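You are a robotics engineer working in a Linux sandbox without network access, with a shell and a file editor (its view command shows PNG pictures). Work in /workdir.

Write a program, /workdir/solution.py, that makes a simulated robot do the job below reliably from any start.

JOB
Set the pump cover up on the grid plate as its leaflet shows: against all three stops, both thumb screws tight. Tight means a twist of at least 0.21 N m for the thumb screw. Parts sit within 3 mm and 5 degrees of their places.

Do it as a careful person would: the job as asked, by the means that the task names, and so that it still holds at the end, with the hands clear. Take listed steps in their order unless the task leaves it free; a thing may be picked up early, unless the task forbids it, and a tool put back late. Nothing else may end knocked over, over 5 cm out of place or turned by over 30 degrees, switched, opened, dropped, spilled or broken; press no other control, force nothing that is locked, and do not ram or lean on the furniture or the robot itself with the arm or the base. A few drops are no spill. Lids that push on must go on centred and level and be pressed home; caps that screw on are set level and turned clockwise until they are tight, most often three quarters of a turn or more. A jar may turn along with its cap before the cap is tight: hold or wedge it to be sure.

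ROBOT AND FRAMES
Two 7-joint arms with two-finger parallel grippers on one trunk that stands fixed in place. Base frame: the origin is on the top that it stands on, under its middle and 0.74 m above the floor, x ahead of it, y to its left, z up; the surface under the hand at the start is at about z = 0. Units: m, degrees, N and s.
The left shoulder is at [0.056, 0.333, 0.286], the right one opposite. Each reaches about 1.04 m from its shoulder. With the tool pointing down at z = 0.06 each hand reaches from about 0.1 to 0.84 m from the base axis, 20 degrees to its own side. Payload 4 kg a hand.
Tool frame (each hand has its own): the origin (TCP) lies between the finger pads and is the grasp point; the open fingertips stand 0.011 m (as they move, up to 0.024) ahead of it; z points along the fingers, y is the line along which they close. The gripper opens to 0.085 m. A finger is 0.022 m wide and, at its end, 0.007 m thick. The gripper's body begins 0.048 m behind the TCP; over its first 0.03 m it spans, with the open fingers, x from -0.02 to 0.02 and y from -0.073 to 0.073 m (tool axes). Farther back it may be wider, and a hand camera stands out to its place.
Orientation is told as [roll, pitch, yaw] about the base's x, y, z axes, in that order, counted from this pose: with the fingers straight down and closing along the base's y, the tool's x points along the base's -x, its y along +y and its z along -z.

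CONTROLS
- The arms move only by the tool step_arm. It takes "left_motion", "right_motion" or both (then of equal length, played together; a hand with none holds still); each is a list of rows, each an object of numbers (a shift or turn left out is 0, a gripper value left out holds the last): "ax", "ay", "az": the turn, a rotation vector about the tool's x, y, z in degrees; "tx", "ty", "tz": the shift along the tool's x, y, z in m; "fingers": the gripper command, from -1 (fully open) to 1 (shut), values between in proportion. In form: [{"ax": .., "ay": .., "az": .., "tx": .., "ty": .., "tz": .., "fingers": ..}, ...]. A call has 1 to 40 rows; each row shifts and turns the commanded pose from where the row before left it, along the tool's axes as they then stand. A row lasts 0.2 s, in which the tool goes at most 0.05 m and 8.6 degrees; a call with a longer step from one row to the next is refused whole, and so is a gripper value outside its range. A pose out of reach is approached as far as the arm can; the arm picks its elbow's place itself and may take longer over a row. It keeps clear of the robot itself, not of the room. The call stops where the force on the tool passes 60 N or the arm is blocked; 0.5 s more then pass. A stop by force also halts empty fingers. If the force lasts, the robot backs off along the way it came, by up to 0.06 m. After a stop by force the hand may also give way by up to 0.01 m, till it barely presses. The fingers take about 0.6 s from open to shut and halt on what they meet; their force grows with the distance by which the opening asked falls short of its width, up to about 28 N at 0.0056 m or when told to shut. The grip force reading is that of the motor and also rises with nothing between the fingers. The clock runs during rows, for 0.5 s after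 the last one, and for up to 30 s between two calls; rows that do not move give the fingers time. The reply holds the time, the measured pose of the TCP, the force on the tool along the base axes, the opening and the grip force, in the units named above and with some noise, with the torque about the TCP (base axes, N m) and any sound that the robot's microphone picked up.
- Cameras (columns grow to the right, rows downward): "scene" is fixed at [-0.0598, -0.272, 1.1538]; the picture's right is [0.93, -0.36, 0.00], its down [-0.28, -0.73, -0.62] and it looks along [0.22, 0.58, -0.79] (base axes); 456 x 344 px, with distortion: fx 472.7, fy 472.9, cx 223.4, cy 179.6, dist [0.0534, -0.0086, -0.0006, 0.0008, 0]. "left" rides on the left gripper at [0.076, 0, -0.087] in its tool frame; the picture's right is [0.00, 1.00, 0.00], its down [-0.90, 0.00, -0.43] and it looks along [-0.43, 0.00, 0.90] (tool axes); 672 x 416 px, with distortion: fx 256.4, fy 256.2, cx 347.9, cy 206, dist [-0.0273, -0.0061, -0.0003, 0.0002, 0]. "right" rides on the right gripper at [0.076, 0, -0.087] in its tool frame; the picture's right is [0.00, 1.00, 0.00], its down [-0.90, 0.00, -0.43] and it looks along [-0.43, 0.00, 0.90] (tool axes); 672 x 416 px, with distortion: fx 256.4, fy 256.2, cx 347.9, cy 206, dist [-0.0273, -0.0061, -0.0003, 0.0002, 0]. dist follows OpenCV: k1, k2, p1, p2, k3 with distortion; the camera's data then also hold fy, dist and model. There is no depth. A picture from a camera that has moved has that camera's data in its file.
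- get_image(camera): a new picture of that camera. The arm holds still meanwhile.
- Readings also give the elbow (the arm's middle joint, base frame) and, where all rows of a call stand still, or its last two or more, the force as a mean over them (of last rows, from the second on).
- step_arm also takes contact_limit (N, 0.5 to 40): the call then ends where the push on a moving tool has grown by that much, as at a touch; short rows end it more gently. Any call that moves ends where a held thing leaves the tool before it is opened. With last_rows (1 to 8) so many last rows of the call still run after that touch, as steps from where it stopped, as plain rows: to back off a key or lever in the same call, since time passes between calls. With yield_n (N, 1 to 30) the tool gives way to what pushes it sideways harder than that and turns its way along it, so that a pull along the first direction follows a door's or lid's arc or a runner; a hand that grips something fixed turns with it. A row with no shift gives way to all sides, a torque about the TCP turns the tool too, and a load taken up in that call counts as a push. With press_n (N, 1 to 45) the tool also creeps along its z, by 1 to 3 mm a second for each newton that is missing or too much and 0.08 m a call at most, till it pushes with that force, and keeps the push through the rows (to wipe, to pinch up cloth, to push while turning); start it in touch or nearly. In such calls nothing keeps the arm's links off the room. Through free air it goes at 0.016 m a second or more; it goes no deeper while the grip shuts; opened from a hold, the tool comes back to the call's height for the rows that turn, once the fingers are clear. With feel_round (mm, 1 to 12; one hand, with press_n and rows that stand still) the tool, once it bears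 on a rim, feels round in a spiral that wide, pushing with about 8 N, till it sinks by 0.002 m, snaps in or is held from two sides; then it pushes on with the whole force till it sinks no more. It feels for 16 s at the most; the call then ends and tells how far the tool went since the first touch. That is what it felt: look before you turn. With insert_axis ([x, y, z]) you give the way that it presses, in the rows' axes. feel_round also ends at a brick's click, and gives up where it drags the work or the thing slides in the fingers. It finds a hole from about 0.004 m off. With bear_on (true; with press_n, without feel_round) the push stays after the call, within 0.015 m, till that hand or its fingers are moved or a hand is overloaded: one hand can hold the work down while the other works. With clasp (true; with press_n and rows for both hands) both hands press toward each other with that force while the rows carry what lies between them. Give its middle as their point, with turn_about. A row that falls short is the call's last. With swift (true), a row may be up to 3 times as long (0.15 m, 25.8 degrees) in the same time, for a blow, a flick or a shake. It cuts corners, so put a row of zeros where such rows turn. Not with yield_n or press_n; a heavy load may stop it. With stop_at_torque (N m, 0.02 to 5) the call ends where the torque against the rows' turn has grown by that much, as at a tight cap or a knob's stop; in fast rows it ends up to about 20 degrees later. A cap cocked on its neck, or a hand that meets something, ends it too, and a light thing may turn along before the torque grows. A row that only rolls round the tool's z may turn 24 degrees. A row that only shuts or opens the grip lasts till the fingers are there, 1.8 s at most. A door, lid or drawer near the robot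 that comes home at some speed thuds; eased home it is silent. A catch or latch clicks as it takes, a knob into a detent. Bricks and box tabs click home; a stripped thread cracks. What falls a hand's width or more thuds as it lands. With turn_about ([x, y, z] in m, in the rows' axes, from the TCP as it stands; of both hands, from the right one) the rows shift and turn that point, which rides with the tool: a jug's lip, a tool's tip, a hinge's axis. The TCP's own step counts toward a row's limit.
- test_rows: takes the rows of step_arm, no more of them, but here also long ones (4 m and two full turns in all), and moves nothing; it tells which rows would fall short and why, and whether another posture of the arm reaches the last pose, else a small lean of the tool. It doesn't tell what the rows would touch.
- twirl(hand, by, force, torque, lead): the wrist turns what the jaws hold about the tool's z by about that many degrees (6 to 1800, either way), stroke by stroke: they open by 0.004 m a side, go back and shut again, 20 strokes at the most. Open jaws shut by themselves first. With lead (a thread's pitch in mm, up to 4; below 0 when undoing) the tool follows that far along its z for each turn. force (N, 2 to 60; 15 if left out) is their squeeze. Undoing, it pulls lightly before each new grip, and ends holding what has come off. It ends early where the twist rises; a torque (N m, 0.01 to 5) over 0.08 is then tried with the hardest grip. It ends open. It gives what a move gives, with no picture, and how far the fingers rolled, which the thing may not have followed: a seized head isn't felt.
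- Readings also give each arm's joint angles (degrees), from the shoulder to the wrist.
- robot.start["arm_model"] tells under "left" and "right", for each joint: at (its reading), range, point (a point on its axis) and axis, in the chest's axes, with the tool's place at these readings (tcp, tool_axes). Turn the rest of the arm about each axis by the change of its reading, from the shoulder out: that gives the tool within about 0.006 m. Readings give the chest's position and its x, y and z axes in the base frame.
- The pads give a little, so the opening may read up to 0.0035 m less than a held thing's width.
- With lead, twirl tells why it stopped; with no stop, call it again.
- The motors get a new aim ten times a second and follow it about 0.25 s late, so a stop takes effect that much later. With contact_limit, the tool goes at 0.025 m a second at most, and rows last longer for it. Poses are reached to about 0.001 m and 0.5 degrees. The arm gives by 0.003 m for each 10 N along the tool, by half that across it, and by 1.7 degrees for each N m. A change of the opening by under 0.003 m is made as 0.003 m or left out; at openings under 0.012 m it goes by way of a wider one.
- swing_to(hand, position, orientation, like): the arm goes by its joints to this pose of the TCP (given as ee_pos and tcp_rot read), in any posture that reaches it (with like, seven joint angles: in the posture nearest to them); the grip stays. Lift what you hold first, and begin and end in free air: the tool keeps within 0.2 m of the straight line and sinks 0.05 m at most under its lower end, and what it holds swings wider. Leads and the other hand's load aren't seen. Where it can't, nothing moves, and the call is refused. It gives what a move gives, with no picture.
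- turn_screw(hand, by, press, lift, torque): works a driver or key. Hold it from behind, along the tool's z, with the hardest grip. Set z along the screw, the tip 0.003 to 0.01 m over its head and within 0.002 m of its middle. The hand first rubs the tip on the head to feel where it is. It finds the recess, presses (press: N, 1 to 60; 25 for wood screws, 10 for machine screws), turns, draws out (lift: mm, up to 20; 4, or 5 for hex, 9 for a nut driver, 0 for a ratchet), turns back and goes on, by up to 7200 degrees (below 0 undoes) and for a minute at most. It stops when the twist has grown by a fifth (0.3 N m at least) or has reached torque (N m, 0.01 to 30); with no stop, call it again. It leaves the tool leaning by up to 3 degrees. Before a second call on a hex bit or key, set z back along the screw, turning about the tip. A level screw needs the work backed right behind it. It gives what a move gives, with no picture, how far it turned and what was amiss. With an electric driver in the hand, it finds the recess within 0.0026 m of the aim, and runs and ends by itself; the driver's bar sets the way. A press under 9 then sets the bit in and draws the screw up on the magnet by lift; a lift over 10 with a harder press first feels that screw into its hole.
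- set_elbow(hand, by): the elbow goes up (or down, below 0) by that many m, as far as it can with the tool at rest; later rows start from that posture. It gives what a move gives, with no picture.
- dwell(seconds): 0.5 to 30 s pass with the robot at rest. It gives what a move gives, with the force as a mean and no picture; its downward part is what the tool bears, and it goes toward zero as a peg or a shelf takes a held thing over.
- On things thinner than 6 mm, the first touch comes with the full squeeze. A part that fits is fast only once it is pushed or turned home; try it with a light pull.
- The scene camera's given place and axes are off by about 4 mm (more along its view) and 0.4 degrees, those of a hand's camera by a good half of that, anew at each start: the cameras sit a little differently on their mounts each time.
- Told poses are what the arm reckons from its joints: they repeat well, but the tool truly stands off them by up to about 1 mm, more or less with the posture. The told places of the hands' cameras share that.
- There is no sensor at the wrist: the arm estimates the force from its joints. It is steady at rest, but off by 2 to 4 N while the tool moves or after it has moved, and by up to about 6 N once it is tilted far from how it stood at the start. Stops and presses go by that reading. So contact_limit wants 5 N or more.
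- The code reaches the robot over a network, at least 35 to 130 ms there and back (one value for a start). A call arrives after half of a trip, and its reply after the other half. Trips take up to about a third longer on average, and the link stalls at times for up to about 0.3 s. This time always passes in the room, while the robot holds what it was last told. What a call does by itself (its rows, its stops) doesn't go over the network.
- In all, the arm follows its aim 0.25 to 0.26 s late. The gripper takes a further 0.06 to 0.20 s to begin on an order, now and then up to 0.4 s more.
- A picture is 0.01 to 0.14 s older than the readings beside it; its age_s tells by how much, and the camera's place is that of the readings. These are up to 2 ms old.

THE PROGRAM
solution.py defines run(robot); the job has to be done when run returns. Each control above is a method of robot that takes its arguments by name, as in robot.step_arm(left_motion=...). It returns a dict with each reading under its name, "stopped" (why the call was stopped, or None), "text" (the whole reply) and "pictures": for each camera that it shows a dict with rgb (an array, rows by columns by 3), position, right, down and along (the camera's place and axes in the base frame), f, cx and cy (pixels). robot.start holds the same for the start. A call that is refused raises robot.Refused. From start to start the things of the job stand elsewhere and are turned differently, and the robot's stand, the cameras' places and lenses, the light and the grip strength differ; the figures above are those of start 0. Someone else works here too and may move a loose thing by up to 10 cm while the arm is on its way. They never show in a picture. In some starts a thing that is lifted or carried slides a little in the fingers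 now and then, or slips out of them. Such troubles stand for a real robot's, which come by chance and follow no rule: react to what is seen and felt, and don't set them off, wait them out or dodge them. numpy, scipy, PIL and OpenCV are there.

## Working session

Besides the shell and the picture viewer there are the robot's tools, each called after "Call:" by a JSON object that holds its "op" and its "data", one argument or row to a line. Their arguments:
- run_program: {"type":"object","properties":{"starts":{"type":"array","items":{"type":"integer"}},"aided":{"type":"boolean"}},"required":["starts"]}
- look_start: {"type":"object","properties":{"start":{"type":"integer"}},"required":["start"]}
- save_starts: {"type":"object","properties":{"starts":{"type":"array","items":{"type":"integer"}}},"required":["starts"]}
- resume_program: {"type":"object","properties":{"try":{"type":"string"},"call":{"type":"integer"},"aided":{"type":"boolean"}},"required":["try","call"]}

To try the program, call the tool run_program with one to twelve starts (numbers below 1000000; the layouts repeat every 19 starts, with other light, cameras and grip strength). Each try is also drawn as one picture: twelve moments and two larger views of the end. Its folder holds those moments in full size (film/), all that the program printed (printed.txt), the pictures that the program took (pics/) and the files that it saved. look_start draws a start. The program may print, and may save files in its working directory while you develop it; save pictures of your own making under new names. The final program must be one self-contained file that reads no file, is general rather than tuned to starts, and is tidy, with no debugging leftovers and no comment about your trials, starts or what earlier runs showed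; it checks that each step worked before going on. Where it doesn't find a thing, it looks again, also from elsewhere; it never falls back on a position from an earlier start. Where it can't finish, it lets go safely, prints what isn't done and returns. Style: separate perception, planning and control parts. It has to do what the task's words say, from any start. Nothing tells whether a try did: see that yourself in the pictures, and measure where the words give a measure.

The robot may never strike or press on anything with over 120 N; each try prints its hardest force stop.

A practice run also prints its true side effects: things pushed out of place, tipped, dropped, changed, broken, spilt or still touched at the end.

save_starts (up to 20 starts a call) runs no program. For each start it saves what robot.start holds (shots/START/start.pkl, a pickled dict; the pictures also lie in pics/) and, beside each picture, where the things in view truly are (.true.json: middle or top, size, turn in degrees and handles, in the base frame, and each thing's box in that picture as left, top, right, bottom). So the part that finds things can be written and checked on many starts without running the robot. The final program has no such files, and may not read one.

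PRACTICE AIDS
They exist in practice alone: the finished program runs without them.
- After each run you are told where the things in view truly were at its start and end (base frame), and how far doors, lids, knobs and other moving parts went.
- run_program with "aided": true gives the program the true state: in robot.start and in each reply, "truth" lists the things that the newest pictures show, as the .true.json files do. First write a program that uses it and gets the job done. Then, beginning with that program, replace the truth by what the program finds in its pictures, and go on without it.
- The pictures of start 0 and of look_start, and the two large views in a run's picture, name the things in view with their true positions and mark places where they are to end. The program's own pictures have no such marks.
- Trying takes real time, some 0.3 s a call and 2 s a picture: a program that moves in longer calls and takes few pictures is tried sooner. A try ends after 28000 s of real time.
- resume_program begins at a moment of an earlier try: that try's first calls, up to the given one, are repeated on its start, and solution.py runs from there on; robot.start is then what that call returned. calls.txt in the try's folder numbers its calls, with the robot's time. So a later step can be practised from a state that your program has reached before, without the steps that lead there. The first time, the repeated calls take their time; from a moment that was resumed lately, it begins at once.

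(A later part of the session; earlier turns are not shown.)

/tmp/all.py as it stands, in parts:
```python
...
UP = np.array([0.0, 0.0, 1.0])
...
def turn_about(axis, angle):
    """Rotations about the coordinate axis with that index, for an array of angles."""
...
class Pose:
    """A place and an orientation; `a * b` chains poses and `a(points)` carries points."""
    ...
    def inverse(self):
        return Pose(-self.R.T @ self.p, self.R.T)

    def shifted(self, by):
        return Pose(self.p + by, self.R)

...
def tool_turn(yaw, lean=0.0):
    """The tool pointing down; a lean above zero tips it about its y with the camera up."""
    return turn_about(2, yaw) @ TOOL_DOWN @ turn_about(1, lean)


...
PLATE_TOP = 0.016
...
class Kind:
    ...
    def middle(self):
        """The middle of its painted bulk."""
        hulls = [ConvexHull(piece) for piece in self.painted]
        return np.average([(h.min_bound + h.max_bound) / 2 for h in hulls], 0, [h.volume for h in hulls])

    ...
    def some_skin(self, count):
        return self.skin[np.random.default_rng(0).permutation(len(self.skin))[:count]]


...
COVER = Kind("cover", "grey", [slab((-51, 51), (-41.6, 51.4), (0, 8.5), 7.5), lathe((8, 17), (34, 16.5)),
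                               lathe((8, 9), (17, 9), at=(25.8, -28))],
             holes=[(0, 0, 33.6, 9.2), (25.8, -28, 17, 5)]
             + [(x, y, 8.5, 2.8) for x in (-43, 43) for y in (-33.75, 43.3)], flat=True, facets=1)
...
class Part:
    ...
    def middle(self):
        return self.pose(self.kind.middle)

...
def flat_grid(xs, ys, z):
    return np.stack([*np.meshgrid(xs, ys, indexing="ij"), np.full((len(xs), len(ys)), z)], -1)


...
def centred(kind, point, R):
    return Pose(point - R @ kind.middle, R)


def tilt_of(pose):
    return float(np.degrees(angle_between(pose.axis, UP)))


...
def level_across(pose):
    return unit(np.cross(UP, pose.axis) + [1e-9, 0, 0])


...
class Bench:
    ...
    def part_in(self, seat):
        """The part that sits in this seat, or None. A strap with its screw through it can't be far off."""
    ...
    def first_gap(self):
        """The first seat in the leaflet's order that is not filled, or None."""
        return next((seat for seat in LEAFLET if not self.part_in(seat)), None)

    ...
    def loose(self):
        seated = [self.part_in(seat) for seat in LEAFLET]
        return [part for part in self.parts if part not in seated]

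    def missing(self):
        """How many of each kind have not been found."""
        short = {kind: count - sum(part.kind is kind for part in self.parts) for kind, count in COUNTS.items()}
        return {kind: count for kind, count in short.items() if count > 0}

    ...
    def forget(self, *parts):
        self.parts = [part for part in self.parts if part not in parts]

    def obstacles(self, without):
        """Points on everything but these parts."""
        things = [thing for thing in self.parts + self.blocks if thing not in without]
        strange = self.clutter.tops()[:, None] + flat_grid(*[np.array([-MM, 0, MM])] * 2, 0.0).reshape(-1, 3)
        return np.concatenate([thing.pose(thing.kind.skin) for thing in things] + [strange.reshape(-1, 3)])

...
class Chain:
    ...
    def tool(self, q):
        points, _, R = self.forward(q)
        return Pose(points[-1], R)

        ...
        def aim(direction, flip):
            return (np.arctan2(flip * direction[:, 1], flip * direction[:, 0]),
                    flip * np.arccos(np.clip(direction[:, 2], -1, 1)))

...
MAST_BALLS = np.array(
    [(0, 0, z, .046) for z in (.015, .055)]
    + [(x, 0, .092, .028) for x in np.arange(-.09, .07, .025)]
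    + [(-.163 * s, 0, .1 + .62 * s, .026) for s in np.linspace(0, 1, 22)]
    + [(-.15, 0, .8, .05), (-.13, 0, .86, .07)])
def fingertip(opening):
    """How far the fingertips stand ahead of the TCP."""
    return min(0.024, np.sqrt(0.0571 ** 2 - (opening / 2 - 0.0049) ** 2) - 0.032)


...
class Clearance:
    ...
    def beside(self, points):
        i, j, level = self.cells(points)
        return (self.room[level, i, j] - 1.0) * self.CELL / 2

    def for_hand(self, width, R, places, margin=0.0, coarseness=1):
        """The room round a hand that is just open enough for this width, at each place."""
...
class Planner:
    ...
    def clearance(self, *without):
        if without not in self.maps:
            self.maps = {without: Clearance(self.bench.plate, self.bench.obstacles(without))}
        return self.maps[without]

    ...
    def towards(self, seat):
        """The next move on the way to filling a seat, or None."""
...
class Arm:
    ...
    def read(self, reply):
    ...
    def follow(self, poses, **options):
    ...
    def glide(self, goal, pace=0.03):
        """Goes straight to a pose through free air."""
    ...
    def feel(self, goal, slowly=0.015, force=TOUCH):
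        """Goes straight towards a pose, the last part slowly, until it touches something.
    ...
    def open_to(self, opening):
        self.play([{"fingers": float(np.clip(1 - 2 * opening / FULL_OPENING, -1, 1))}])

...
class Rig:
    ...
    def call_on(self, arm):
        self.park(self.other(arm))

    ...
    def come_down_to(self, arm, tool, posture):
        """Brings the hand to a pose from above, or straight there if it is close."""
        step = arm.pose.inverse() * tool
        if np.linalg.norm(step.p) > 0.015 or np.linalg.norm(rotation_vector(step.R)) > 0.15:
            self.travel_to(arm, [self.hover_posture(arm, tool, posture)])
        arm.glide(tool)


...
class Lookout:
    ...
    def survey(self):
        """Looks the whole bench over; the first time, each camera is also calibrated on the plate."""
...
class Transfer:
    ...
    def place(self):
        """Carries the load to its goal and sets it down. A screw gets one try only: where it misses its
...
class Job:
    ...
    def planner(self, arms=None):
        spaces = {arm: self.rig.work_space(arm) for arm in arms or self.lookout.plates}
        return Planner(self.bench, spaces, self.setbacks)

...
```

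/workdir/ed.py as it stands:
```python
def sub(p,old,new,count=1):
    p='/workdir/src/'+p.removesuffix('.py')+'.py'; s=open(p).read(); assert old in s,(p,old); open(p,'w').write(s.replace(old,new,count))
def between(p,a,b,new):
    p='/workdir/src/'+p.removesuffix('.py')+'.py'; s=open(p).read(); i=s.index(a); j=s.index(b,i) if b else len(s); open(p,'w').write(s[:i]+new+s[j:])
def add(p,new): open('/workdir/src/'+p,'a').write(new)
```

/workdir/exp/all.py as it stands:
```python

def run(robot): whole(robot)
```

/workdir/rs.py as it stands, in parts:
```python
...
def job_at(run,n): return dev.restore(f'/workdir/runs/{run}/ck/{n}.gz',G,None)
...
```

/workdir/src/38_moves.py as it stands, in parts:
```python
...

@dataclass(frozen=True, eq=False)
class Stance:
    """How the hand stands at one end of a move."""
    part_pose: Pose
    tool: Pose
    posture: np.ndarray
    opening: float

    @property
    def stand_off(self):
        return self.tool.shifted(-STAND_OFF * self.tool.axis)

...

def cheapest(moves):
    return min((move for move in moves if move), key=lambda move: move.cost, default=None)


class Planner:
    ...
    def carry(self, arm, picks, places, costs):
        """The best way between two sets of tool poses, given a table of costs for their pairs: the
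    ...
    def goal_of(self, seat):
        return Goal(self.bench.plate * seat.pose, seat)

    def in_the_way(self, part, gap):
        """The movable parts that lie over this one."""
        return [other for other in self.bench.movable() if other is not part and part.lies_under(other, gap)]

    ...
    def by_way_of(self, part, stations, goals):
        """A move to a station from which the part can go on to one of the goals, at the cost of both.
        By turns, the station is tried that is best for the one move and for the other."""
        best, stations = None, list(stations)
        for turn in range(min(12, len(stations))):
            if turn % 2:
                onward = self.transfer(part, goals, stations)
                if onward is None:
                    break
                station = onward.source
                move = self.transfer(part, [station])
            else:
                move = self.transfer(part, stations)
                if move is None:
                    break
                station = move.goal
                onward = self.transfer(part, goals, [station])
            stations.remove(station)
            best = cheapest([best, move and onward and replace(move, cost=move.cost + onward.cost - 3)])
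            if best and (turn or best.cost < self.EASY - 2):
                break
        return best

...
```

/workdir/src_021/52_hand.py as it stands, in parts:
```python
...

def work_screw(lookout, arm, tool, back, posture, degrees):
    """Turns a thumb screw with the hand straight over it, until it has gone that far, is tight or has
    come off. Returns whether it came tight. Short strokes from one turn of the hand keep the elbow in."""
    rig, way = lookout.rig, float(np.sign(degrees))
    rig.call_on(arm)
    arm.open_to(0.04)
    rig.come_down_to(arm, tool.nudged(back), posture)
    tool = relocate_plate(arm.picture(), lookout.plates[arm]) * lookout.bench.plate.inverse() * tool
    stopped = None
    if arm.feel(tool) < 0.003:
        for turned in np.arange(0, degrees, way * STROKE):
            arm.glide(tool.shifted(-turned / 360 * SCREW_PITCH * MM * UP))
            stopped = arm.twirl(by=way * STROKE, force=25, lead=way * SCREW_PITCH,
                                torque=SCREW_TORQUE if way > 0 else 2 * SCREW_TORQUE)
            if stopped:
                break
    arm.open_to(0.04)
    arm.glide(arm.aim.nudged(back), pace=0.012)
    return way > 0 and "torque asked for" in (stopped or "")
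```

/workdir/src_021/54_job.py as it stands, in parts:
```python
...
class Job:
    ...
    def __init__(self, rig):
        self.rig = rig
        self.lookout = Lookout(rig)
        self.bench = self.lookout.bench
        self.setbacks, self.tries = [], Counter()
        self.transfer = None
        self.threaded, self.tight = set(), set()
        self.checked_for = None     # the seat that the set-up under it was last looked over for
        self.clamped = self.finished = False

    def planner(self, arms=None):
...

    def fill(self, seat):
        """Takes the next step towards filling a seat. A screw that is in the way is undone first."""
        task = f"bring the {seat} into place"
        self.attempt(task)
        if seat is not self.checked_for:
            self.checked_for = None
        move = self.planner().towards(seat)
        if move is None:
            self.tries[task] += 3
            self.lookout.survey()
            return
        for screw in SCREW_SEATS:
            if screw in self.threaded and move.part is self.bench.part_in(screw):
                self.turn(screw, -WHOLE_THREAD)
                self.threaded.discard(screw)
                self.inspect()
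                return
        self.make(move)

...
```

View /workdir/v/a.png

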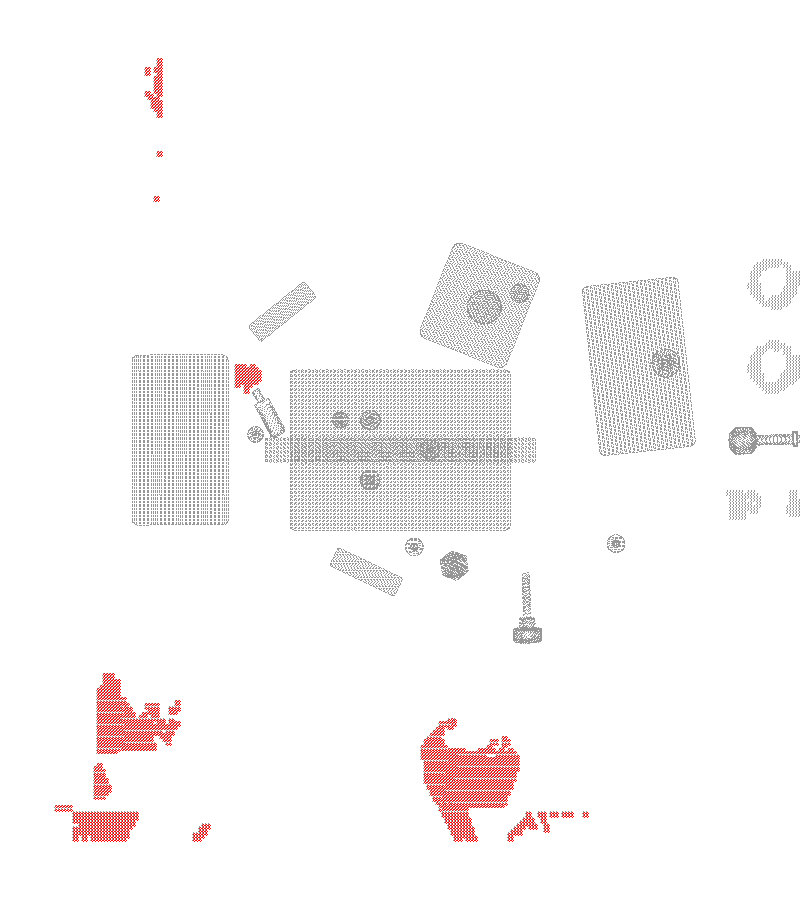

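```bash
cd /workdir; cat > t36.py <<'EOF'
# Monte Carlo of drops: python t36.py FIRST LAST
from rs import *
import pickle,io,contextlib
from multiprocessing import Pool
RUNS=open('layouts.txt').read().split()
def scene(seed):
    rng=np.random.default_rng(seed); run=RUNS[rng.integers(len(RUNS))]
    cks=sorted(int(x[:-3]) for x in os.listdir(f'runs/{run}/ck'))
    for _ in range(50):
        ck=cks[rng.integers(len(cks))]; job=job_at(run,ck); b=job.bench; seat=b.first_gap()
        if seat is None or seat.kind is COVER or b.missing(): continue
        parts=[p for p in b.loose() if p.kind is seat.kind]
        if parts: break
    for p in parts[1:]: b.forget(p)
    part=parts[0]; kind=part.kind; a=part.middle.copy(); e=b.plate(seat.pose.p)
    P=job.planner(); cl=P.clearance(part); obs=b.obstacles([part])
    def floor(pose):
        s=pose(kind.some_skin(300)); near=obs[np.linalg.norm((obs-pose(kind.middle))[:,:2],axis=1)<.06]
        return near
    for _ in range(500):
        pt=a+(e-a)*rng.uniform()+rng.normal(0,.035,3); yaw=rng.uniform(0,2*np.pi)
        R=turn_about(2,yaw)@(turn_about(0,np.radians(rng.choice([0,0,90]))) if kind.flat else turn_about(1,np.radians(kind.lying)))
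        loc=b.plate.inverse()(pt); on=abs(loc[0])<.1 and abs(loc[1])<.07
        pose=centred(kind,pt,R); pose=pose.shifted((PLATE_TOP*on-pose(kind.corners)[:,2].min())*UP)
        def free(pose):
            s=pose(kind.some_skin(300)); s=s[s[:,2]>PLATE_TOP*on+.004]; l=b.plate.inverse()(s)
            feet=np.array([x.chain.base[:2] for x in job.rig.arms]+[MAST_BALLS[0,:2]])
            return cl.beside(s).min()>0 and l[:,0].max()<.32 and l[:,1].min()>-.37 and (not on or (abs(l[:,0]).max()<.115 and abs(l[:,1]).max()<.085)) and np.linalg.norm(s[:,None,:2]-feet,axis=-1).min()>.055
        if not free(pose): continue
        if not kind.flat:
            d=level_across(pose)*.001*rng.choice([-1,1])
            for k in range(int(rng.uniform(0,80))):
                if not free(pose.shifted(d)): break
                pose=pose.shifted(d)
        part.pose=pose; break
    return run,ck,job,seat,part
def one(seed):
    t=time.process_time(); run,ck,job,seat,part=scene(seed); b=job.bench; rig=job.rig; job.setbacks=[]
    head=f'{seed} {run}/{ck} {part.kind.name} {(b.plate.inverse()(part.middle)*1e3).round()} T{tilt_of(part.pose):.0f}'
    steps=[]
    for k in range(7):
        if b.part_in(seat): return f'{head} OK {steps} {time.process_time()-t:.0f}s'
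        m=job.planner().towards(seat)
        if m is None:
            d=job.planner().dragging(seat) if hasattr(Planner,'dragging') else None
            if not d: return f'{head} STUCK {steps}'
            across=level_across(d.part.pose)*(not d.part.kind.flat); s=d.shift-across*(across@d.shift)*.7
            d.part.pose=d.part.pose.shifted(s); steps.append(f'drag {np.linalg.norm(d.shift)*1e3:.0f}'); continue
        steps.append(f'{m.part.kind.name[-5:]} w{m.width*1e3:.0f} {m.cost:.0f}'); m.part.pose=m.place.part_pose
    return f'{head} LOOP {steps}'
if __name__=='__main__':
    seeds=range(int(sys.argv[1]),int(sys.argv[2])) if sys.argv[1]!='-' else [int(a) for a in sys.argv[2:]]
    for o in Pool(2,maxtasksperchild=5).imap(one,seeds): print(o,flush=True)
EOF
OMP_NUM_THREADS=1 nohup python t36.py 0 200 > mc1.txt 2>&1 &
sleep 570; cat mc1.txt | cut -c1-160
```

```text
0 019_start16/408 thumb screw [ 154. -225.   -1.] T80 OK ['screw w28 6'] 3s
1 016_start27/356 strap [ 87. 126. -10.] T0 OK ['strap w20 2'] 7s
2 016_start15/194 stop [  32. -119.   -8.] T90 OK ['stop w16 6'] 2s
3 016_start15/95 rest [  28. -113.   -6.] T90 OK ['rest w20 6'] 2s
4 019_start32/514 tower [ 54. -51.  15.] T84 STUCK []
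5 021_start50/622 tower [  93. -152.   -1.] T84 OK ['tower w26 4'] 3s
6 016_start27/385 strap [ 71. 158.  -6.] T90 OK ['strap w72 10', 'strap w20 2'] 4s
7 019_start17/497 thumb screw [ 86. -26.  15.] T80 OK ['screw w8 4', 'screw w28 4'] 8s
8 019_start32/220 heel post [247. -82.  -7.] T90 STUCK []
9 016_start27/561 tower [-153. -135.   -1.] T84 OK ['tower w26 4'] 3s
10 020_start33/169 stop [-3. 64.  8.] T90 OK ['stop w16 5', 'stop w16 5'] 18s
11 021_start40/117 rest [-127.  112.   -6.] T90 OK ['rest w33 8', 'rest w20 6'] 16s
12 021_start49/220 stop [-123.  -51.   -8.] T90 STUCK []
13 019_start17/682 tower [-43. 170.  -1.] T84 OK ['tower w26 4'] 1s
14 021_start40/503 tower [123.  73.  -1.] T84 OK ['tower w10 6', 'tower w26 2'] 3s
15 019_start17/530 thumb screw [ -14. -124.   -1.] T80 OK ['screw w28 4'] 3s
16 019_start29/370 strap [-143.   56.  -10.] T0 OK ['screw w28 4', 'strap w20 4'] 27s
17 020_start33/424 tower [ 239. -247.   -1.] T84 OK ['tower w10 5', 'tower w26 1'] 6s
18 019_start16/294 heel post [ 51. -12.   9.] T90 OK [' post w18 5', ' post w18 5'] 7s
19 021_start49/321 heel post [65. 23.  9.] T90 OK [' post w18 7'] 2s
20 019_start16/214 stop [ 10. 164.  -8.] T90 OK ['stop w16 6', 'stop w16 6'] 6s
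21 019_start24/397 tower [-4. 99. -1.] T84 OK ['tower w26 5', 'tower w26 4'] 5s
22 020_start33/214 heel post [ 310. -144.   -7.] T90 OK [' post w18 7'] 2s
23 021_start38/601 tower [  94. -196.   -1.] T84 OK ['tower w10 7', 'tower w26 4'] 19s
24 021_start45/265 strap [ 64. 142. -10.] T0 OK ['strap w20 3'] 1s
25 021_start47/148 stop [-137.   26.   -8.] T90 OK ['stop w16 8'] 1s
26 019_start16/376 strap [ -21. -131.  -10.] T0 OK ['strap w20 3'] 9s
27 021_start38/601 tower [  29. -118.   -1.] T84 OK ['tower w26 4'] 3s
28 021_start50/735 tower [117. -91.  -1.] T84 OK ['tower w10 5', 'tower w26 2'] 4s
29 019_start17/64 rest [ 27. -91.  -6.] T90 OK ['rest w20 5', 'rest w20 6'] 7s
30 021_start40/167 stop [-64.  -9.   8.] T90 OK ['stop w16 6', 'stop w16 5', 'stop w16 3'] 21s
31 019_start29/569 tower [-39. 174.  -1.] T84 OK ['tower w26 4', 'tower w26 1'] 2s
32 019_start16/138 stop [-104.   48.    8.] T90 OK ['stop w16 6'] 3s
33 019_start16/267 heel post [44. 19.  9.] T90 OK [' post w18 5', ' post w18 5'] 7s
34 020_start20/49 rest [-59.  93.  -6.] T90 OK ['cover w34 6', 'rest w33 11', 'rest w20 6'] 19s
35 020_start20/221 heel post [ 40. -25.   9.] T90 OK [' post w18 5', ' post w18 6'] 11s
36 021_start45/158 stop [-120.   56.   -8.] T90 OK ['stop w51 9', 'stop w16 5'] 13s
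37 020_start22/366 thumb screw [304.  23.  -1.] T80 OK ['screw w28 7'] 2s
38 020_start23/281 strap [   9. -139.   -6.] T90 OK ['strap w12 9', 'strap w72 8', 'strap w20 3'] 19s
39 021_start56/419 strap [-349.   78.  -10.] T0 OK ['strap w72 10', 'strap w20 4'] 11s
40 019_start29/449 thumb screw [138. -52.  -1.] T80 OK ['screw w28 5'] 3s
41 021_start50/806 tower [135. 124.  -1.] T84 OK ['tower w26 4'] 3s
42 020_start20/420 thumb screw [ 68. -95.  -2.] T80 OK ['screw w28 6', 'screw w28 4'] 8s
43 021_start47/417 thumb screw [101.  23.  15.] T80 OK ['screw w8 5', 'screw w28 4'] 10s
44 021_start50/124 rest [-142. -143.   -6.] T90 OK [' post w18 5', 'rest w20 6'] 6s
45 019_start17/451 strap [-275. -133.  -10.] T0 OK ['strap w20 6'] 8s
46 021_start47/665 tower [ -16. -123.   -1.] T84 OK ['tower w26 4', 'tower w26 4'] 10s
47 020_start20/420 thumb screw [ 179. -167.   -2.] T80 OK ['screw w28 5'] 2s
48 021_start40/270 heel post [ 63. -22.   9.] T90 OK ['screw w8 6', ' post w18 7'] 9s
49 021_start38/693 tower [177.  78.  -1.] T84 OK ['tower w26 5'] 2s
50 020_start33/379 tower [ 153. -197.   -1.] T84 OK ['tower w26 3'] 1s
51 021_start45/966 tower [ 164. -165.   -1.] T84 OK ['tower w26 4', 'tower w10 5'] 7s
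52 021_start56/492 strap [-295.   98.  -10.] T0 OK ['strap w20 7'] 8s
53 020_start33/48 rest [-118.   88.   -6.] T90 OK ['rest w20 7', 'rest w20 5'] 15s
54 019_start24/142 stop [-92. -23.   8.] T90 OK ['stop w16 6'] 2s
55 021_start56/615 thumb screw [176.  42.  -2.] T80 OK ['screw w28 5'] 2s
56 021_start44/303 stop [47. 25.  8.] T90 OK ['stop w16 8'] 1s
57 020_start20/386 thumb screw [284.  -6.  -2.] T80 OK ['screw w8 5', 'screw w28 4'] 6s
58 021_start47/236 heel post [50.  8.  9.] T90 OK [' post w52 9', ' post w18 5'] 10s
59 020_start33/316 thumb screw [294.   5.  -1.] T80 OK ['screw w28 7'] 1s
60 020_start22/190 heel post [ 73. 109.  -7.] T90 OK ['tower w26 5', ' post w18 7'] 6s
61 016_start27/478 thumb screw [   5. -116.   -1.] T80 OK ['screw w28 4'] 1s
62 016_start27/418 thumb screw [ 63. 119.  -1.] T80 OK ['screw w28 4'] 1s
63 016_start27/409 thumb screw [ 59. 100.  -1.] T80 OK ['screw w28 6'] 2s
64 021_start47/688 tower [-18. 159.  -1.] T84 OK ['tower w26 4'] 2s
65 020_start22/46 rest [-99.  59.  10.] T90 OK ['rest w20 6'] 1s
66 019_start17/691 tower [-49. 133.  -1.] T84 OK ['tower w26 5'] 1s
67 020_start33/295 strap [100. 122. -10.] T0 OK ['strap w20 3'] 7s
68 021_start47/334 strap [-148.   29.  -10.] T0 OK ['strap w20 6'] 7s
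69 020_start20/348 thumb screw [  95. -110.   -2.] T80 OK ['screw w28 5'] 2s
70 021_start50/336 strap [165. 150. -10.] T0 OK ['strap w20 4'] 1s
71 021_start56/241 stop [ -47. -131.   -8.] T90 OK ['stop w16 5', 'stop w16 5'] 16s
72 021_start56/651 tower [-60. 121.  -1.] T84 OK ['tower w26 7', 'tower w26 2'] 5s
73 016_start15/322 strap [121.  85.  -6.] T90 OK ['strap w12 13', 'strap w72 12', 'strap w20 4'] 14s
74 020_start22/462 tower [138.  54.  -1.] T84 OK ['tower w26 4'] 3s
75 021_start50/205 stop [-297.   93.   -8.] T90 OK ['stop w16 6'] 2s
76 019_start29/493 thumb screw [139. -40.  -1.] T80 OK ['screw w28 6'] 2s
77 020_start20/448 tower [ 78. 182.  -1.] T84 OK ['tower w26 4'] 1s
78 019_start32/151 stop [-74. -68.   8.] T90 OK ['stop w16 4', 'stop w16 5'] 19s
79 021_start40/608 tower [121. 198.  -1.] T84 OK ['tower w10 6', 'tower w26 2'] 2s
80 019_start17/539 thumb screw [ -36. -136.   -1.] T80 OK ['screw w28 4'] 2s
81 020_start20/49 rest [-92.  43.  10.] T90 OK ['rest w20 7'] 3s
82 019_start32/369 thumb screw [160. 140.  -1.] T80 OK ['screw w28 4'] 3s
83 020_start33/191 heel post [79. 37.  9.] T90 OK [' post w18 6'] 2s
84 021_start50/586 thumb screw [164.   2.  -2.] T80 OK ['screw w28 5'] 2s
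85 019_start32/57 rest [ -48. -185.   -6.] T90 OK ['rest w20 4', 'rest w20 5'] 8s
86 021_start56/492 strap [-246.  139.  -10.] T0 OK ['strap w20 3'] 7s
87 021_start49/405 strap [-39. 133. -10.] T0 OK ['strap w20 2'] 7s
88 021_start47/171 stop [-171.  -12.   -8.] T90 OK ['stop w51 9', 'stop w16 5'] 12s
89 019_start16/376 strap [ 44. -53.   6.] T0 OK ['strap w20 7'] 2s
90 021_start50/124 rest [-48. -45.  10.] T90 OK ['rest w7 8', 'rest w20 5'] 14s
91 019_start32/198 heel post [114. 160.  -7.] T90 OK [' post w18 6'] 2s
92 016_start27/418 thumb screw [171. 103.  -1.] T80 OK ['screw w8 4', 'screw w28 4'] 8s
93 021_start56/492 strap [-144.   98.  -10.] T0 OK ['strap w20 6'] 1s
94 021_start38/255 stop [-41. -12.   8.] T90 OK ['stop w51 7', 'stop w16 5'] 17s
95 016_start27/385 strap [108. 135.  -6.] T90 OK ['strap w72 10', 'strap w20 4'] 13s
96 016_start15/449 thumb screw [ 116. -105.   -2.] T80 OK ['screw w28 5'] 4s
97 021_start40/419 thumb screw [153. -41.  -1.] T80 OK ['screw w28 5'] 2s
98 021_start44/419 stop [-60.  73.   8.] T90 OK ['stop w16 6'] 2s
99 021_start56/419 strap [-265.  122.   -6.] T90 OK ['strap w12 13', 'strap w72 12', 'strap w20 3'] 9s
100 020_start33/424 tower [ 100. -149.   -1.] T84 OK ['tower w10 5', 'tower w26 1'] 5s
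101 019_start24/472 tower [ 56. 157.  -1.] T84 OK ['tower w26 5'] 1s
102 016_start27/118 stop [-103.   40.    8.] T90 OK ['stop w16 7'] 2s
103 019_start29/69 rest [-149.  -65.   -6.] T90 OK ['rest w20 6'] 2s
104 019_start32/478 tower [ 66. -49.  15.] T84 STUCK []
105 019_start24/335 thumb screw [132.  24.  -1.] T80 OK ['screw w8 4', 'screw w28 4'] 8s
106 019_start29/299 strap [  86. -132.  -10.] T0 OK ['strap w20 3'] 2s
107 021_start40/419 thumb screw [123. -25.  -1.] T80 OK ['screw w8 4', 'screw w28 4'] 7s
108 021_start38/693 tower [195. 163.  -1.] T84 OK ['tower w26 4'] 3s
109 019_start29/370 strap [-84.  46.   6.] T0 OK ['screw w28 4', 'strap w20 6'] 18s
110 021_start49/667 tower [154. -24.  -1.] T84 OK ['tower w10 8', 'tower w26 1'] 3s
111 021_start47/123 rest [-94. -94.  -6.] T90 OK ['rest w7 8', 'rest w20 5'] 12s
112 020_start22/94 rest [-10. -39.  10.] T90 OK ['rest w33 7', 'rest w20 6'] 10s
113 019_start24/71 rest [-284.   57.   -6.] T90 STUCK []
114 020_start22/375 thumb screw [288.  93.  -1.] T80 OK ['screw w12 7', 'screw w28 4'] 11s
115 021_start49/461 thumb screw [ 65. -35.  15.] T80 OK ['screw w28 5', 'screw w28 4'] 8s
116 020_start23/115 stop [-76.  54.   8.] T90 OK [' post w18 5', 'stop w16 7'] 7s
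117 021_start40/599 tower [15. 98. -1.] T84 OK ['tower w10 4', 'tower w26 4'] 6s
118 021_start45/943 tower [-26. 102.  -1.] T84 OK ['tower w26 4', 'tower w26 3'] 7s
119 016_start27/625 tower [ -86. -180.   -1.] T84 OK ['tower w26 4'] 3s
120 021_start44/362 stop [19. 25.  8.] T90 OK ['stop w16 6', 'stop w16 5'] 10s
121 019_start24/335 thumb screw [83. 29. 15.] T80 OK ['screw w8 4', 'screw w28 4'] 7s
122 019_start16/522 tower [  11. -161.   -1.] T84 OK ['tower w26 4'] 2s
123 021_start38/601 tower [ -22. -105.   -1.] T84 OK ['tower w26 6'] 3s
124 019_start16/513 tower [  85. -153.   -1.] T84 OK ['tower w26 6', 'tower w10 6', 'tower w26 1'] 5s
125 016_start27/561 tower [ -78. -114.   -1.] T84 OK ['tower w26 7'] 1s
126 019_start24/50 rest [-31.  93.  -6.] T90 OK ['rest w33 11', 'rest w20 5'] 10s
127 021_start47/73 rest [-149.   12.   -6.] T90 OK ['stop w16 5', 'rest w20 7'] 4s
128 019_start32/369 thumb screw [125. -39.  -1.] T80 OK ['screw w12 7', 'screw w28 4'] 10s
129 019_start29/142 stop [-73.  41.   8.] T90 OK ['stop w7 7', 'stop w16 5'] 10s
130 019_start32/80 rest [ -89. -168.   -6.] T90 OK ['rest w20 6', 'rest w20 6'] 10s
131 016_start27/443 thumb screw [138. -51.  -1.] T80 OK ['screw w28 6'] 3s
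132 019_start16/114 stop [-57. -19.   8.] T90 OK ['stop w16 4', 'stop w16 6'] 13s
133 021_start47/73 rest [-261.  -73.   -6.] T90 OK ['rest w7 7', 'rest w20 6'] 8s
134 020_start33/272 strap [148. 164. -10.] T0 OK ['strap w20 3'] 7s
135 021_start47/378 thumb screw [ 98. -94.  -1.] T80 OK ['screw w12 10', 'screw w28 4'] 17s
136 021_start56/128 rest [-153. -230.   -6.] T90 OK ['rest w20 5', 'rest w20 5'] 14s
137 021_start47/658 tower [  76. -117.   -1.] T84 OK ['tower w26 7'] 3s
138 021_start50/482 strap [278. 106. -10.] T0 OK ['strap w20 2'] 8s
139 016_start27/505 tower [ -81. -164.   -1.] T84 OK ['tower w26 3'] 1s
140 021_start49/439 thumb screw [ 126. -125.   -1.] T80 OK ['screw w28 6'] 1s
141 021_start45/556 thumb screw [-137. -120.   -2.] T80 OK ['screw w28 4'] 3s
142 021_start38/48 rest [-299.   62.   -6.] T90 OK ['rest w20 6', 'rest w20 5'] 7s
143 019_start17/333 heel post [82. -1.  9.] T90 OK [' post w18 5'] 2s
144 019_start24/397 tower [ 62. 134.  -1.] T84 OK ['tower w26 5'] 3s
145 021_start47/387 thumb screw [148.  -3.  -1.] T80 OK ['screw w8 7', 'screw w28 4'] 14s
146 019_start16/513 tower [  58. -134.   -1.] T84 OK ['tower w26 4'] 3s
147 020_start20/420 thumb screw [ 198. -161.   -2.] T80 OK ['screw w28 4'] 1s
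148 020_start20/357 thumb screw [-56. -52.  14.] T80 OK ['screw w28 8'] 2s
149 019_start24/71 rest [-291.   -9.   -6.] T90 OK ['rest w20 11', 'rest w20 5'] 14s
150 021_start47/49 rest [-165.  -49.   -6.] T90 OK ['rest w20 7', 'rest w20 5'] 16s
151 019_start32/286 strap [146. 154. -10.] T0 OK ['strap w20 3'] 9s
152 019_start32/151 stop [-108. -114.   -8.] T90 OK ['stop w16 7'] 2s
153 019_start32/514 tower [ 117. -136.   -1.] T84 OK ['tower w10 5', 'tower w26 4'] 9s
154 019_start24/326 thumb screw [-41. -70.  15.] T80 OK ['screw w28 4'] 4s
155 021_start40/218 stop [-173.   95.   -8.] T90 OK ['stop w16 8'] 2s
156 021_start56/163 rest [ -39. -277.   -6.] T90 OK ['rest w20 5', 'rest w20 6'] 9s
157 021_start38/255 stop [-324. -151.   -8.] T90 OK ['stop w16 5', 'stop w16 5'] 12s
158 021_start45/966 tower [129. -68.  -1.] T84 OK ['tower w10 8'] 3s
159 019_start16/522 tower [  35. -108.   -1.] T84 OK ['tower w26 6'] 1s
160 020_start20/326 strap [-148.  199.  -10.] T0 OK ['strap w20 5'] 8s
161 021_start56/397 strap [-294.  157.   -6.] T90 STUCK []
162 019_start29/69 rest [-173.   76.   -6.] T90 OK ['rest w20 6'] 1s
163 016_start27/551 tower [ -78. -145.   -1.] T84 OK ['tower w26 3'] 3s
164 019_start29/69 rest [-224.   53.   -6.] T90 OK ['rest w7 8', 'rest w20 6'] 11s
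165 021_start49/645 tower [  4. -68.  15.] T84 OK ['tower w30 7', 'tower w26 2'] 6s
166 019_start17/530 thumb screw [  34. -100.   -1.] T80 OK ['screw w28 5'] 3s
167 020_start33/97 rest [-56. -35.  10.] T90 OK ['rest w20 6', 'rest w20 7'] 11s
168 021_start45/115 stop [-116.  151.   -8.] T90 OK ['stop w16 6', 'stop w16 5'] 12s
169 019_start17/451 strap [-326.  -99.   -6.] T90 OK ['strap w12 11', 'strap w72 9', 'strap w20 3'] 20s
170 016_start15/459 thumb screw [ 199. -159.   -2.] T80 OK ['screw w28 4'] 3s
171 016_start15/95 rest [ 44. -11.  10.] T90 OK ['rest w20 5'] 3s
172 021_start44/89 rest [29. 67. 10.] T90 OK ['rest w20 6'] 2s
173 016_start15/70 rest [-36. -23.  10.] T90 OK ['rest w20 5'] 2s
174 021_start44/394 stop [93. 53.  8.] T90 OK ['stop w16 5'] 3s
```

```bash
cd /workdir; sleep 60; grep -c . mc1.txt; grep -v " OK " mc1.txt; cat > /tmp/e1.py <<'EOF'
from ed import *
sub('38_moves','''def cheapest(moves):''','''@dataclass(frozen=True, eq=False)
class Drag:
    """Shut fingers bear on the top of a part, and shift it along."""
    arm: object
    part: Part
    tool: Pose
    posture: np.ndarray
    shift: np.ndarray


def cheapest(moves):''')
add('38_moves.py','''
    def drag_of(self, part):
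        """The drag that takes a lying part to where there is most room round it, or None."""
        clearance, skin = self.clearance(part), part.pose(part.kind.some_skin(400))
        crest = skin[skin[:, 2] > skin[:, 2].max() - 0.001].mean(0)
        spots = crest + flat_grid(*[np.arange(-0.006, 0.007, 0.003)] * 2, fingertip(0.0)).reshape(-1, 3)
        ways = turn_about(2, np.radians(range(0, 360, 20)))[:, :, 0]
        shifts = np.arange(0, 0.05, 0.004)[:, None, None] * ways
        room = clearance.beside(skin[skin[:, 2] > skin[:, 2].min() + 0.004] + shifts[:, :, None])
        jammed, ease = (room < 0).mean(-1), np.minimum(room, 0.03).mean(-1)
        gain = (ease - ease[0]) * np.logical_and.accumulate(jammed < jammed[0] + 0.01)
        turns = tool_turn(np.radians(range(0, 360, 30)))
        for way in np.argsort(-gain.max(0))[:(gain.max(0) > 0.001).sum()]:
            shift = shifts[gain[:, way].argmax(), way]
            room = np.array([np.min([clearance.for_hand(0.0, R, spots + share * shift, coarseness=2)
                                     for share in (0, 0.5, 1)], 0) for R in turns])
            costs = np.where(room >= clearance.TIGHT, 100 * np.linalg.norm((spots - crest)[:, :2], axis=1), np.inf)
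            p, table = spots[costs.argmin(1)], np.where(np.eye(len(turns)), costs.min(1), np.inf)
            for arm in self.spaces:
                found = self.carry(arm, (p, turns), (p + shift, turns), table)
                if found:
                    i, posture = found[1]
                    return Drag(arm, part, Pose(p[i], turns[i]), posture, shift)
        return None

    def dragging(self, seat):
        """A drag that frees a part which lies over this seat, or else one that belongs in it; or None."""
        parts = (self.in_the_way(Part(seat.kind, self.goal_of(seat).pose), 0.003)
                 or [part for part in self.bench.loose() if part.kind is seat.kind])
        drags = (self.drag_of(part) for part in parts if part.kind.flat or 30 < tilt_of(part.pose) < 150)
        return next(filter(None, drags), None)
''')
sub('52_hand','''def work_screw(''','''def drag_along(rig, drag):
    """Comes down on a part with shut fingers, and bears lightly on it while they move along."""
    arm = drag.arm
    rig.call_on(arm)
    arm.open_to(0.0)
    rig.come_down_to(arm, drag.tool.shifted(0.03 * UP), drag.posture)
    if 0.001 < arm.feel(drag.tool.shifted(-0.005 * UP)) < 0.009:
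        arm.follow([arm.aim.shifted(-0.0015 * UP)])
        arm.feel(arm.aim.shifted(drag.shift), 0.05, force=15.0)
    arm.glide(arm.aim.shifted(0.03 * UP), pace=0.008)


def work_screw(''')
sub('54_job','''        if move is None:
            self.tries[task] += 3
            self.lookout.survey()
            return
''','''        if move is None:
            self.tries[task] += 2
            self.get_unstuck(seat)
            return
''')
sub('54_job','''    def fill(self, seat):''','''    def get_unstuck(self, seat):
        """With no move in sight, looks everything over again. If that has not helped before, a part is
        first dragged to where there is more room."""
        drag = seat is self.stuck_at and self.planner().dragging(seat)
        self.stuck_at = seat
        if drag:
            drag_along(self.rig, drag)
        self.lookout.survey()

    def fill(self, seat):''')
sub('54_job','''        self.clamped = self.finished = False
''','''        self.stuck_at = None        # the seat for which there last was no move
        self.clamped = self.finished = False
''')
EOF
PYTHONPATH=. python /tmp/e1.py; OMP_NUM_THREADS=1 python t36.py - $(grep -v " OK " mc1.txt | cut -d' ' -f1)
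```

```text
200
4 019_start32/514 tower [ 54. -51.  15.] T84 STUCK []
8 019_start32/220 heel post [247. -82.  -7.] T90 STUCK []
12 021_start49/220 stop [-123.  -51.   -8.] T90 STUCK []
104 019_start32/478 tower [ 66. -49.  15.] T84 STUCK []
113 019_start24/71 rest [-284.   57.   -6.] T90 STUCK []
161 021_start56/397 strap [-294.  157.   -6.] T90 STUCK []
181 019_start32/435 tower [  74. -145.   -1.] T84 STUCK []
4 019_start32/514 tower [ 54. -51.  15.] T84 OK ['drag 32', 'tower w26 7', 'tower w26 3'] 11s
8 019_start32/220 heel post [247. -82.  -7.] T90 OK ['drag 44', ' post w18 6', ' post w18 6'] 19s
12 021_start49/220 stop [-123.  -51.   -8.] T90 OK ['drag 48', 'stop w16 6', 'stop w16 6'] 22s
104 019_start32/478 tower [ 66. -49.  15.] T84 OK ['drag 28', 'drag 36', 'tower w10 4', 'tower w26 4'] 18s
113 019_start24/71 rest [-284.   57.   -6.] T90 OK ['drag 36', 'rest w20 6', 'rest w20 5'] 16s
161 021_start56/397 strap [-294.  157.   -6.] T90 STUCK []
181 019_start32/435 tower [  74. -145.   -1.] T84 STUCK []
```

```bash
cd /workdir; cat > /tmp/e1.py <<'EOF'
from ed import *
sub('38_moves','''        gain = (ease - ease[0])''','''        ease -= 0.04 * np.linalg.norm(crest + shifts - self.bench.plate.p, axis=-1)
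        gain = (ease - ease[0])''')
sub('38_moves','to where there is most room round it, or None."""','to where there is most room, and rather towards the plate; or None."""')
EOF
PYTHONPATH=. python /tmp/e1.py; OMP_NUM_THREADS=1 python t36.py - $(grep -v " OK " mc1.txt | cut -d' ' -f1); cat exp/e20.py; cat dev.py | head -80
```

```text
4 019_start32/514 tower [ 54. -51.  15.] T84 OK ['drag 36', 'tower w26 6'] 5s
8 019_start32/220 heel post [247. -82.  -7.] T90 OK ['drag 48', ' post w18 6', ' post w18 6'] 15s
12 021_start49/220 stop [-123.  -51.   -8.] T90 OK ['drag 36', 'stop w16 6', 'stop w16 6'] 18s
104 019_start32/478 tower [ 66. -49.  15.] T84 OK ['drag 32', 'tower w26 6', 'tower w26 8'] 12s
113 019_start24/71 rest [-284.   57.   -6.] T90 OK ['drag 44', 'drag 36', 'rest w20 10', 'rest w20 5'] 17s
161 021_start56/397 strap [-294.  157.   -6.] T90 LOOP ['drag 48', 'drag 48', 'drag 48', 'tower w26 9', 'strap w12 9', 'strap w72 9', 'strap w20 3']
181 019_start32/435 tower [  74. -145.   -1.] T84 STUCK []

def run(robot):
    pi=Bench.part_in
    def part_in(s,seat):
        if seat is LEAFLET[10] and not part_in.done:
            part_in.done=not pi(s,SCREW_SEATS[1])
            if not part_in.done: return None
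        return pi(s,seat)
    part_in.done=False
    Bench.part_in=part_in
    whole(robot,'016_start15/542')
import pickle, copy, glob, time as _time
import numpy as np
class Logged:
    def __init__(s, robot):
        s.r=robot; s.Refused=robot.Refused; s.start=robot.start; s.f=open('log.pkl','wb'); s.n=0
        s.put('start',{},robot.start,True)
    def put(s,name,kw,o,keep=False):
        if isinstance(o,dict):
            o=dict(o)
            if not keep: o['pictures']={k:{a:b for a,b in v.items() if a!='rgb'} for k,v in o.get('pictures',{}).items()}
            if 'truth' in o: s.truth=o['truth']
        pickle.dump((name,kw,o),s.f); s.f.flush()
    def __getattr__(s,name):
        def f(**kw):
            try: o=getattr(s.r,name)(**kw)
            except s.Refused as e:
                s.put(name,kw,str(e)); raise
            s.n+=1
            s.put(name,kw,o); return o
        return f
def load(run,rgb=True):
    import cv2
    L=[];f=open(run+'/log.pkl','rb')
    while True:
        try: L.append(pickle.load(f))
        except EOFError: break
    files=[p for p in sorted(glob.glob(run+'/pics/*.png'),key=lambda p:int(p.split('/')[-1].split('_')[0]))]
    n=sum(len(o['pictures']) for _,_,o in L[1:] if isinstance(o,dict))
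    files=files[len(files)-n:]
    for name,kw,o in L[1:]:
        if isinstance(o,dict):
            for k,v in o['pictures'].items():
                v['file']=files.pop(0); assert k in v['file']
                if rgb: v['rgb']=cv2.imread(v['file'])[:,:,::-1].copy()
    return L
class Replay:
    class Refused(Exception): pass
    class End(BaseException): pass
    def __init__(s,run,stop=None):
        s.L=load(run); s.start=s.L[0][2]; s.n=0; s.stop=stop or len(s.L)-1
    def __getattr__(s,name):
        def f(**kw):
            if s.n>=s.stop: raise s.End('end of log')
            s.n+=1; n,k,o=s.L[s.n]
            if n!=name: raise s.End(f'diverged at {s.n}: {name} vs {n}')
            if isinstance(o,str): raise s.Refused(o)
            return o
        return f

# ---- tracing and checkpoints
import io,sys,os,functools,traceback
def trace(*a):
    with open('trace.txt','a') as f: print(*a,file=f)
def fmt(name,kw,o,last):
    if isinstance(o,str): return f'{name} REFUSED {o[:150]}'
    if name=='get_image': return 'img '+kw['camera']
    side='left' if 'left_motion' in kw or kw.get('hand')=='left' else 'right'
    rows=kw.get(side+'_motion',[]); opt={k:(np.round(v,2).tolist() if not isinstance(v,str) else v) for k,v in kw.items() if not k.endswith('motion') and k not in('position','orientation','like','hand')}
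    d=np.array([[r.get(k,0) for k in('tx','ty','tz')] for r in rows]).sum(0)*1e3 if rows else ''
    g=[round(r['fingers'],2) for r in rows if 'fingers' in r]
    r=lambda k,n,f=1: np.round(np.array(o[side+'_'+k])*f,n).tolist()
    return f"{name[:5]} {side[0]} t{o['time']:.0f} {len(rows) or ''} {np.round(d,1).tolist() if rows else ''} {g or ''} {opt or ''} -> {r('ee_pos',1,1e3)} {r('tcp_rot',1)} F{r('ft_force',0)} o{r('opening',1,1e3)}"+(f" STOP {o['stopped']}" if o['stopped'] else '')
class Traced(Logged):
    def put(s,name,kw,o,keep=False):
        Logged.put(s,name,kw,o,keep)
        if name!='start': trace(f'  #{s.n}',fmt(name,kw,o,None))
        if isinstance(o,dict) and name!='start' and ('leant' in o.get('text','') or 'thud' in o.get('text','') or 'crack' in o.get('text','')):
            import re; trace('NOTE',s.n,[x for x in o['text'].split('\n') if 'leant' in x or 'thud' in x or 'crack' in x])
        if isinstance(o,dict) and (name in('twirl','turn_screw') or 'feel_round' in kw or 'press_n' in kw): trace('     TEXT',o['text'].split('time:')[0][:500].replace('\n',' '),'|',o['text'][-250:].replace('\n',' '))
def dumps(obj,G,robot=None):
    ids={id(v):k for k,v in G.items() if type(v).__name__=='Kind' or isinstance(v,type) and v.__module__==G['__name__']}
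    ids.update({id(v):('HOLDERS',i) for i,v in enumerate(G['HOLDERS'])}); ids.update({id(v):('LEAFLET',i) for i,v in enumerate(G['LEAFLET'])})
    if robot is not None: ids[id(robot)]='@robot'
    class P(pickle.Pickler):
        def persistent_id(s,o): return ids.get(id(o))
    b=io.BytesIO(); P(b,protocol=2).dump(obj); return b.getvalue()
def loads(data,G,robot=None):
    class U(pickle.Unpickler):
        def persistent_load(s,k): return robot if k=='@robot' else G[k[0]][k[1]] if isinstance(k,tuple) else G[k]
    return U(io.BytesIO(data)).load()
```

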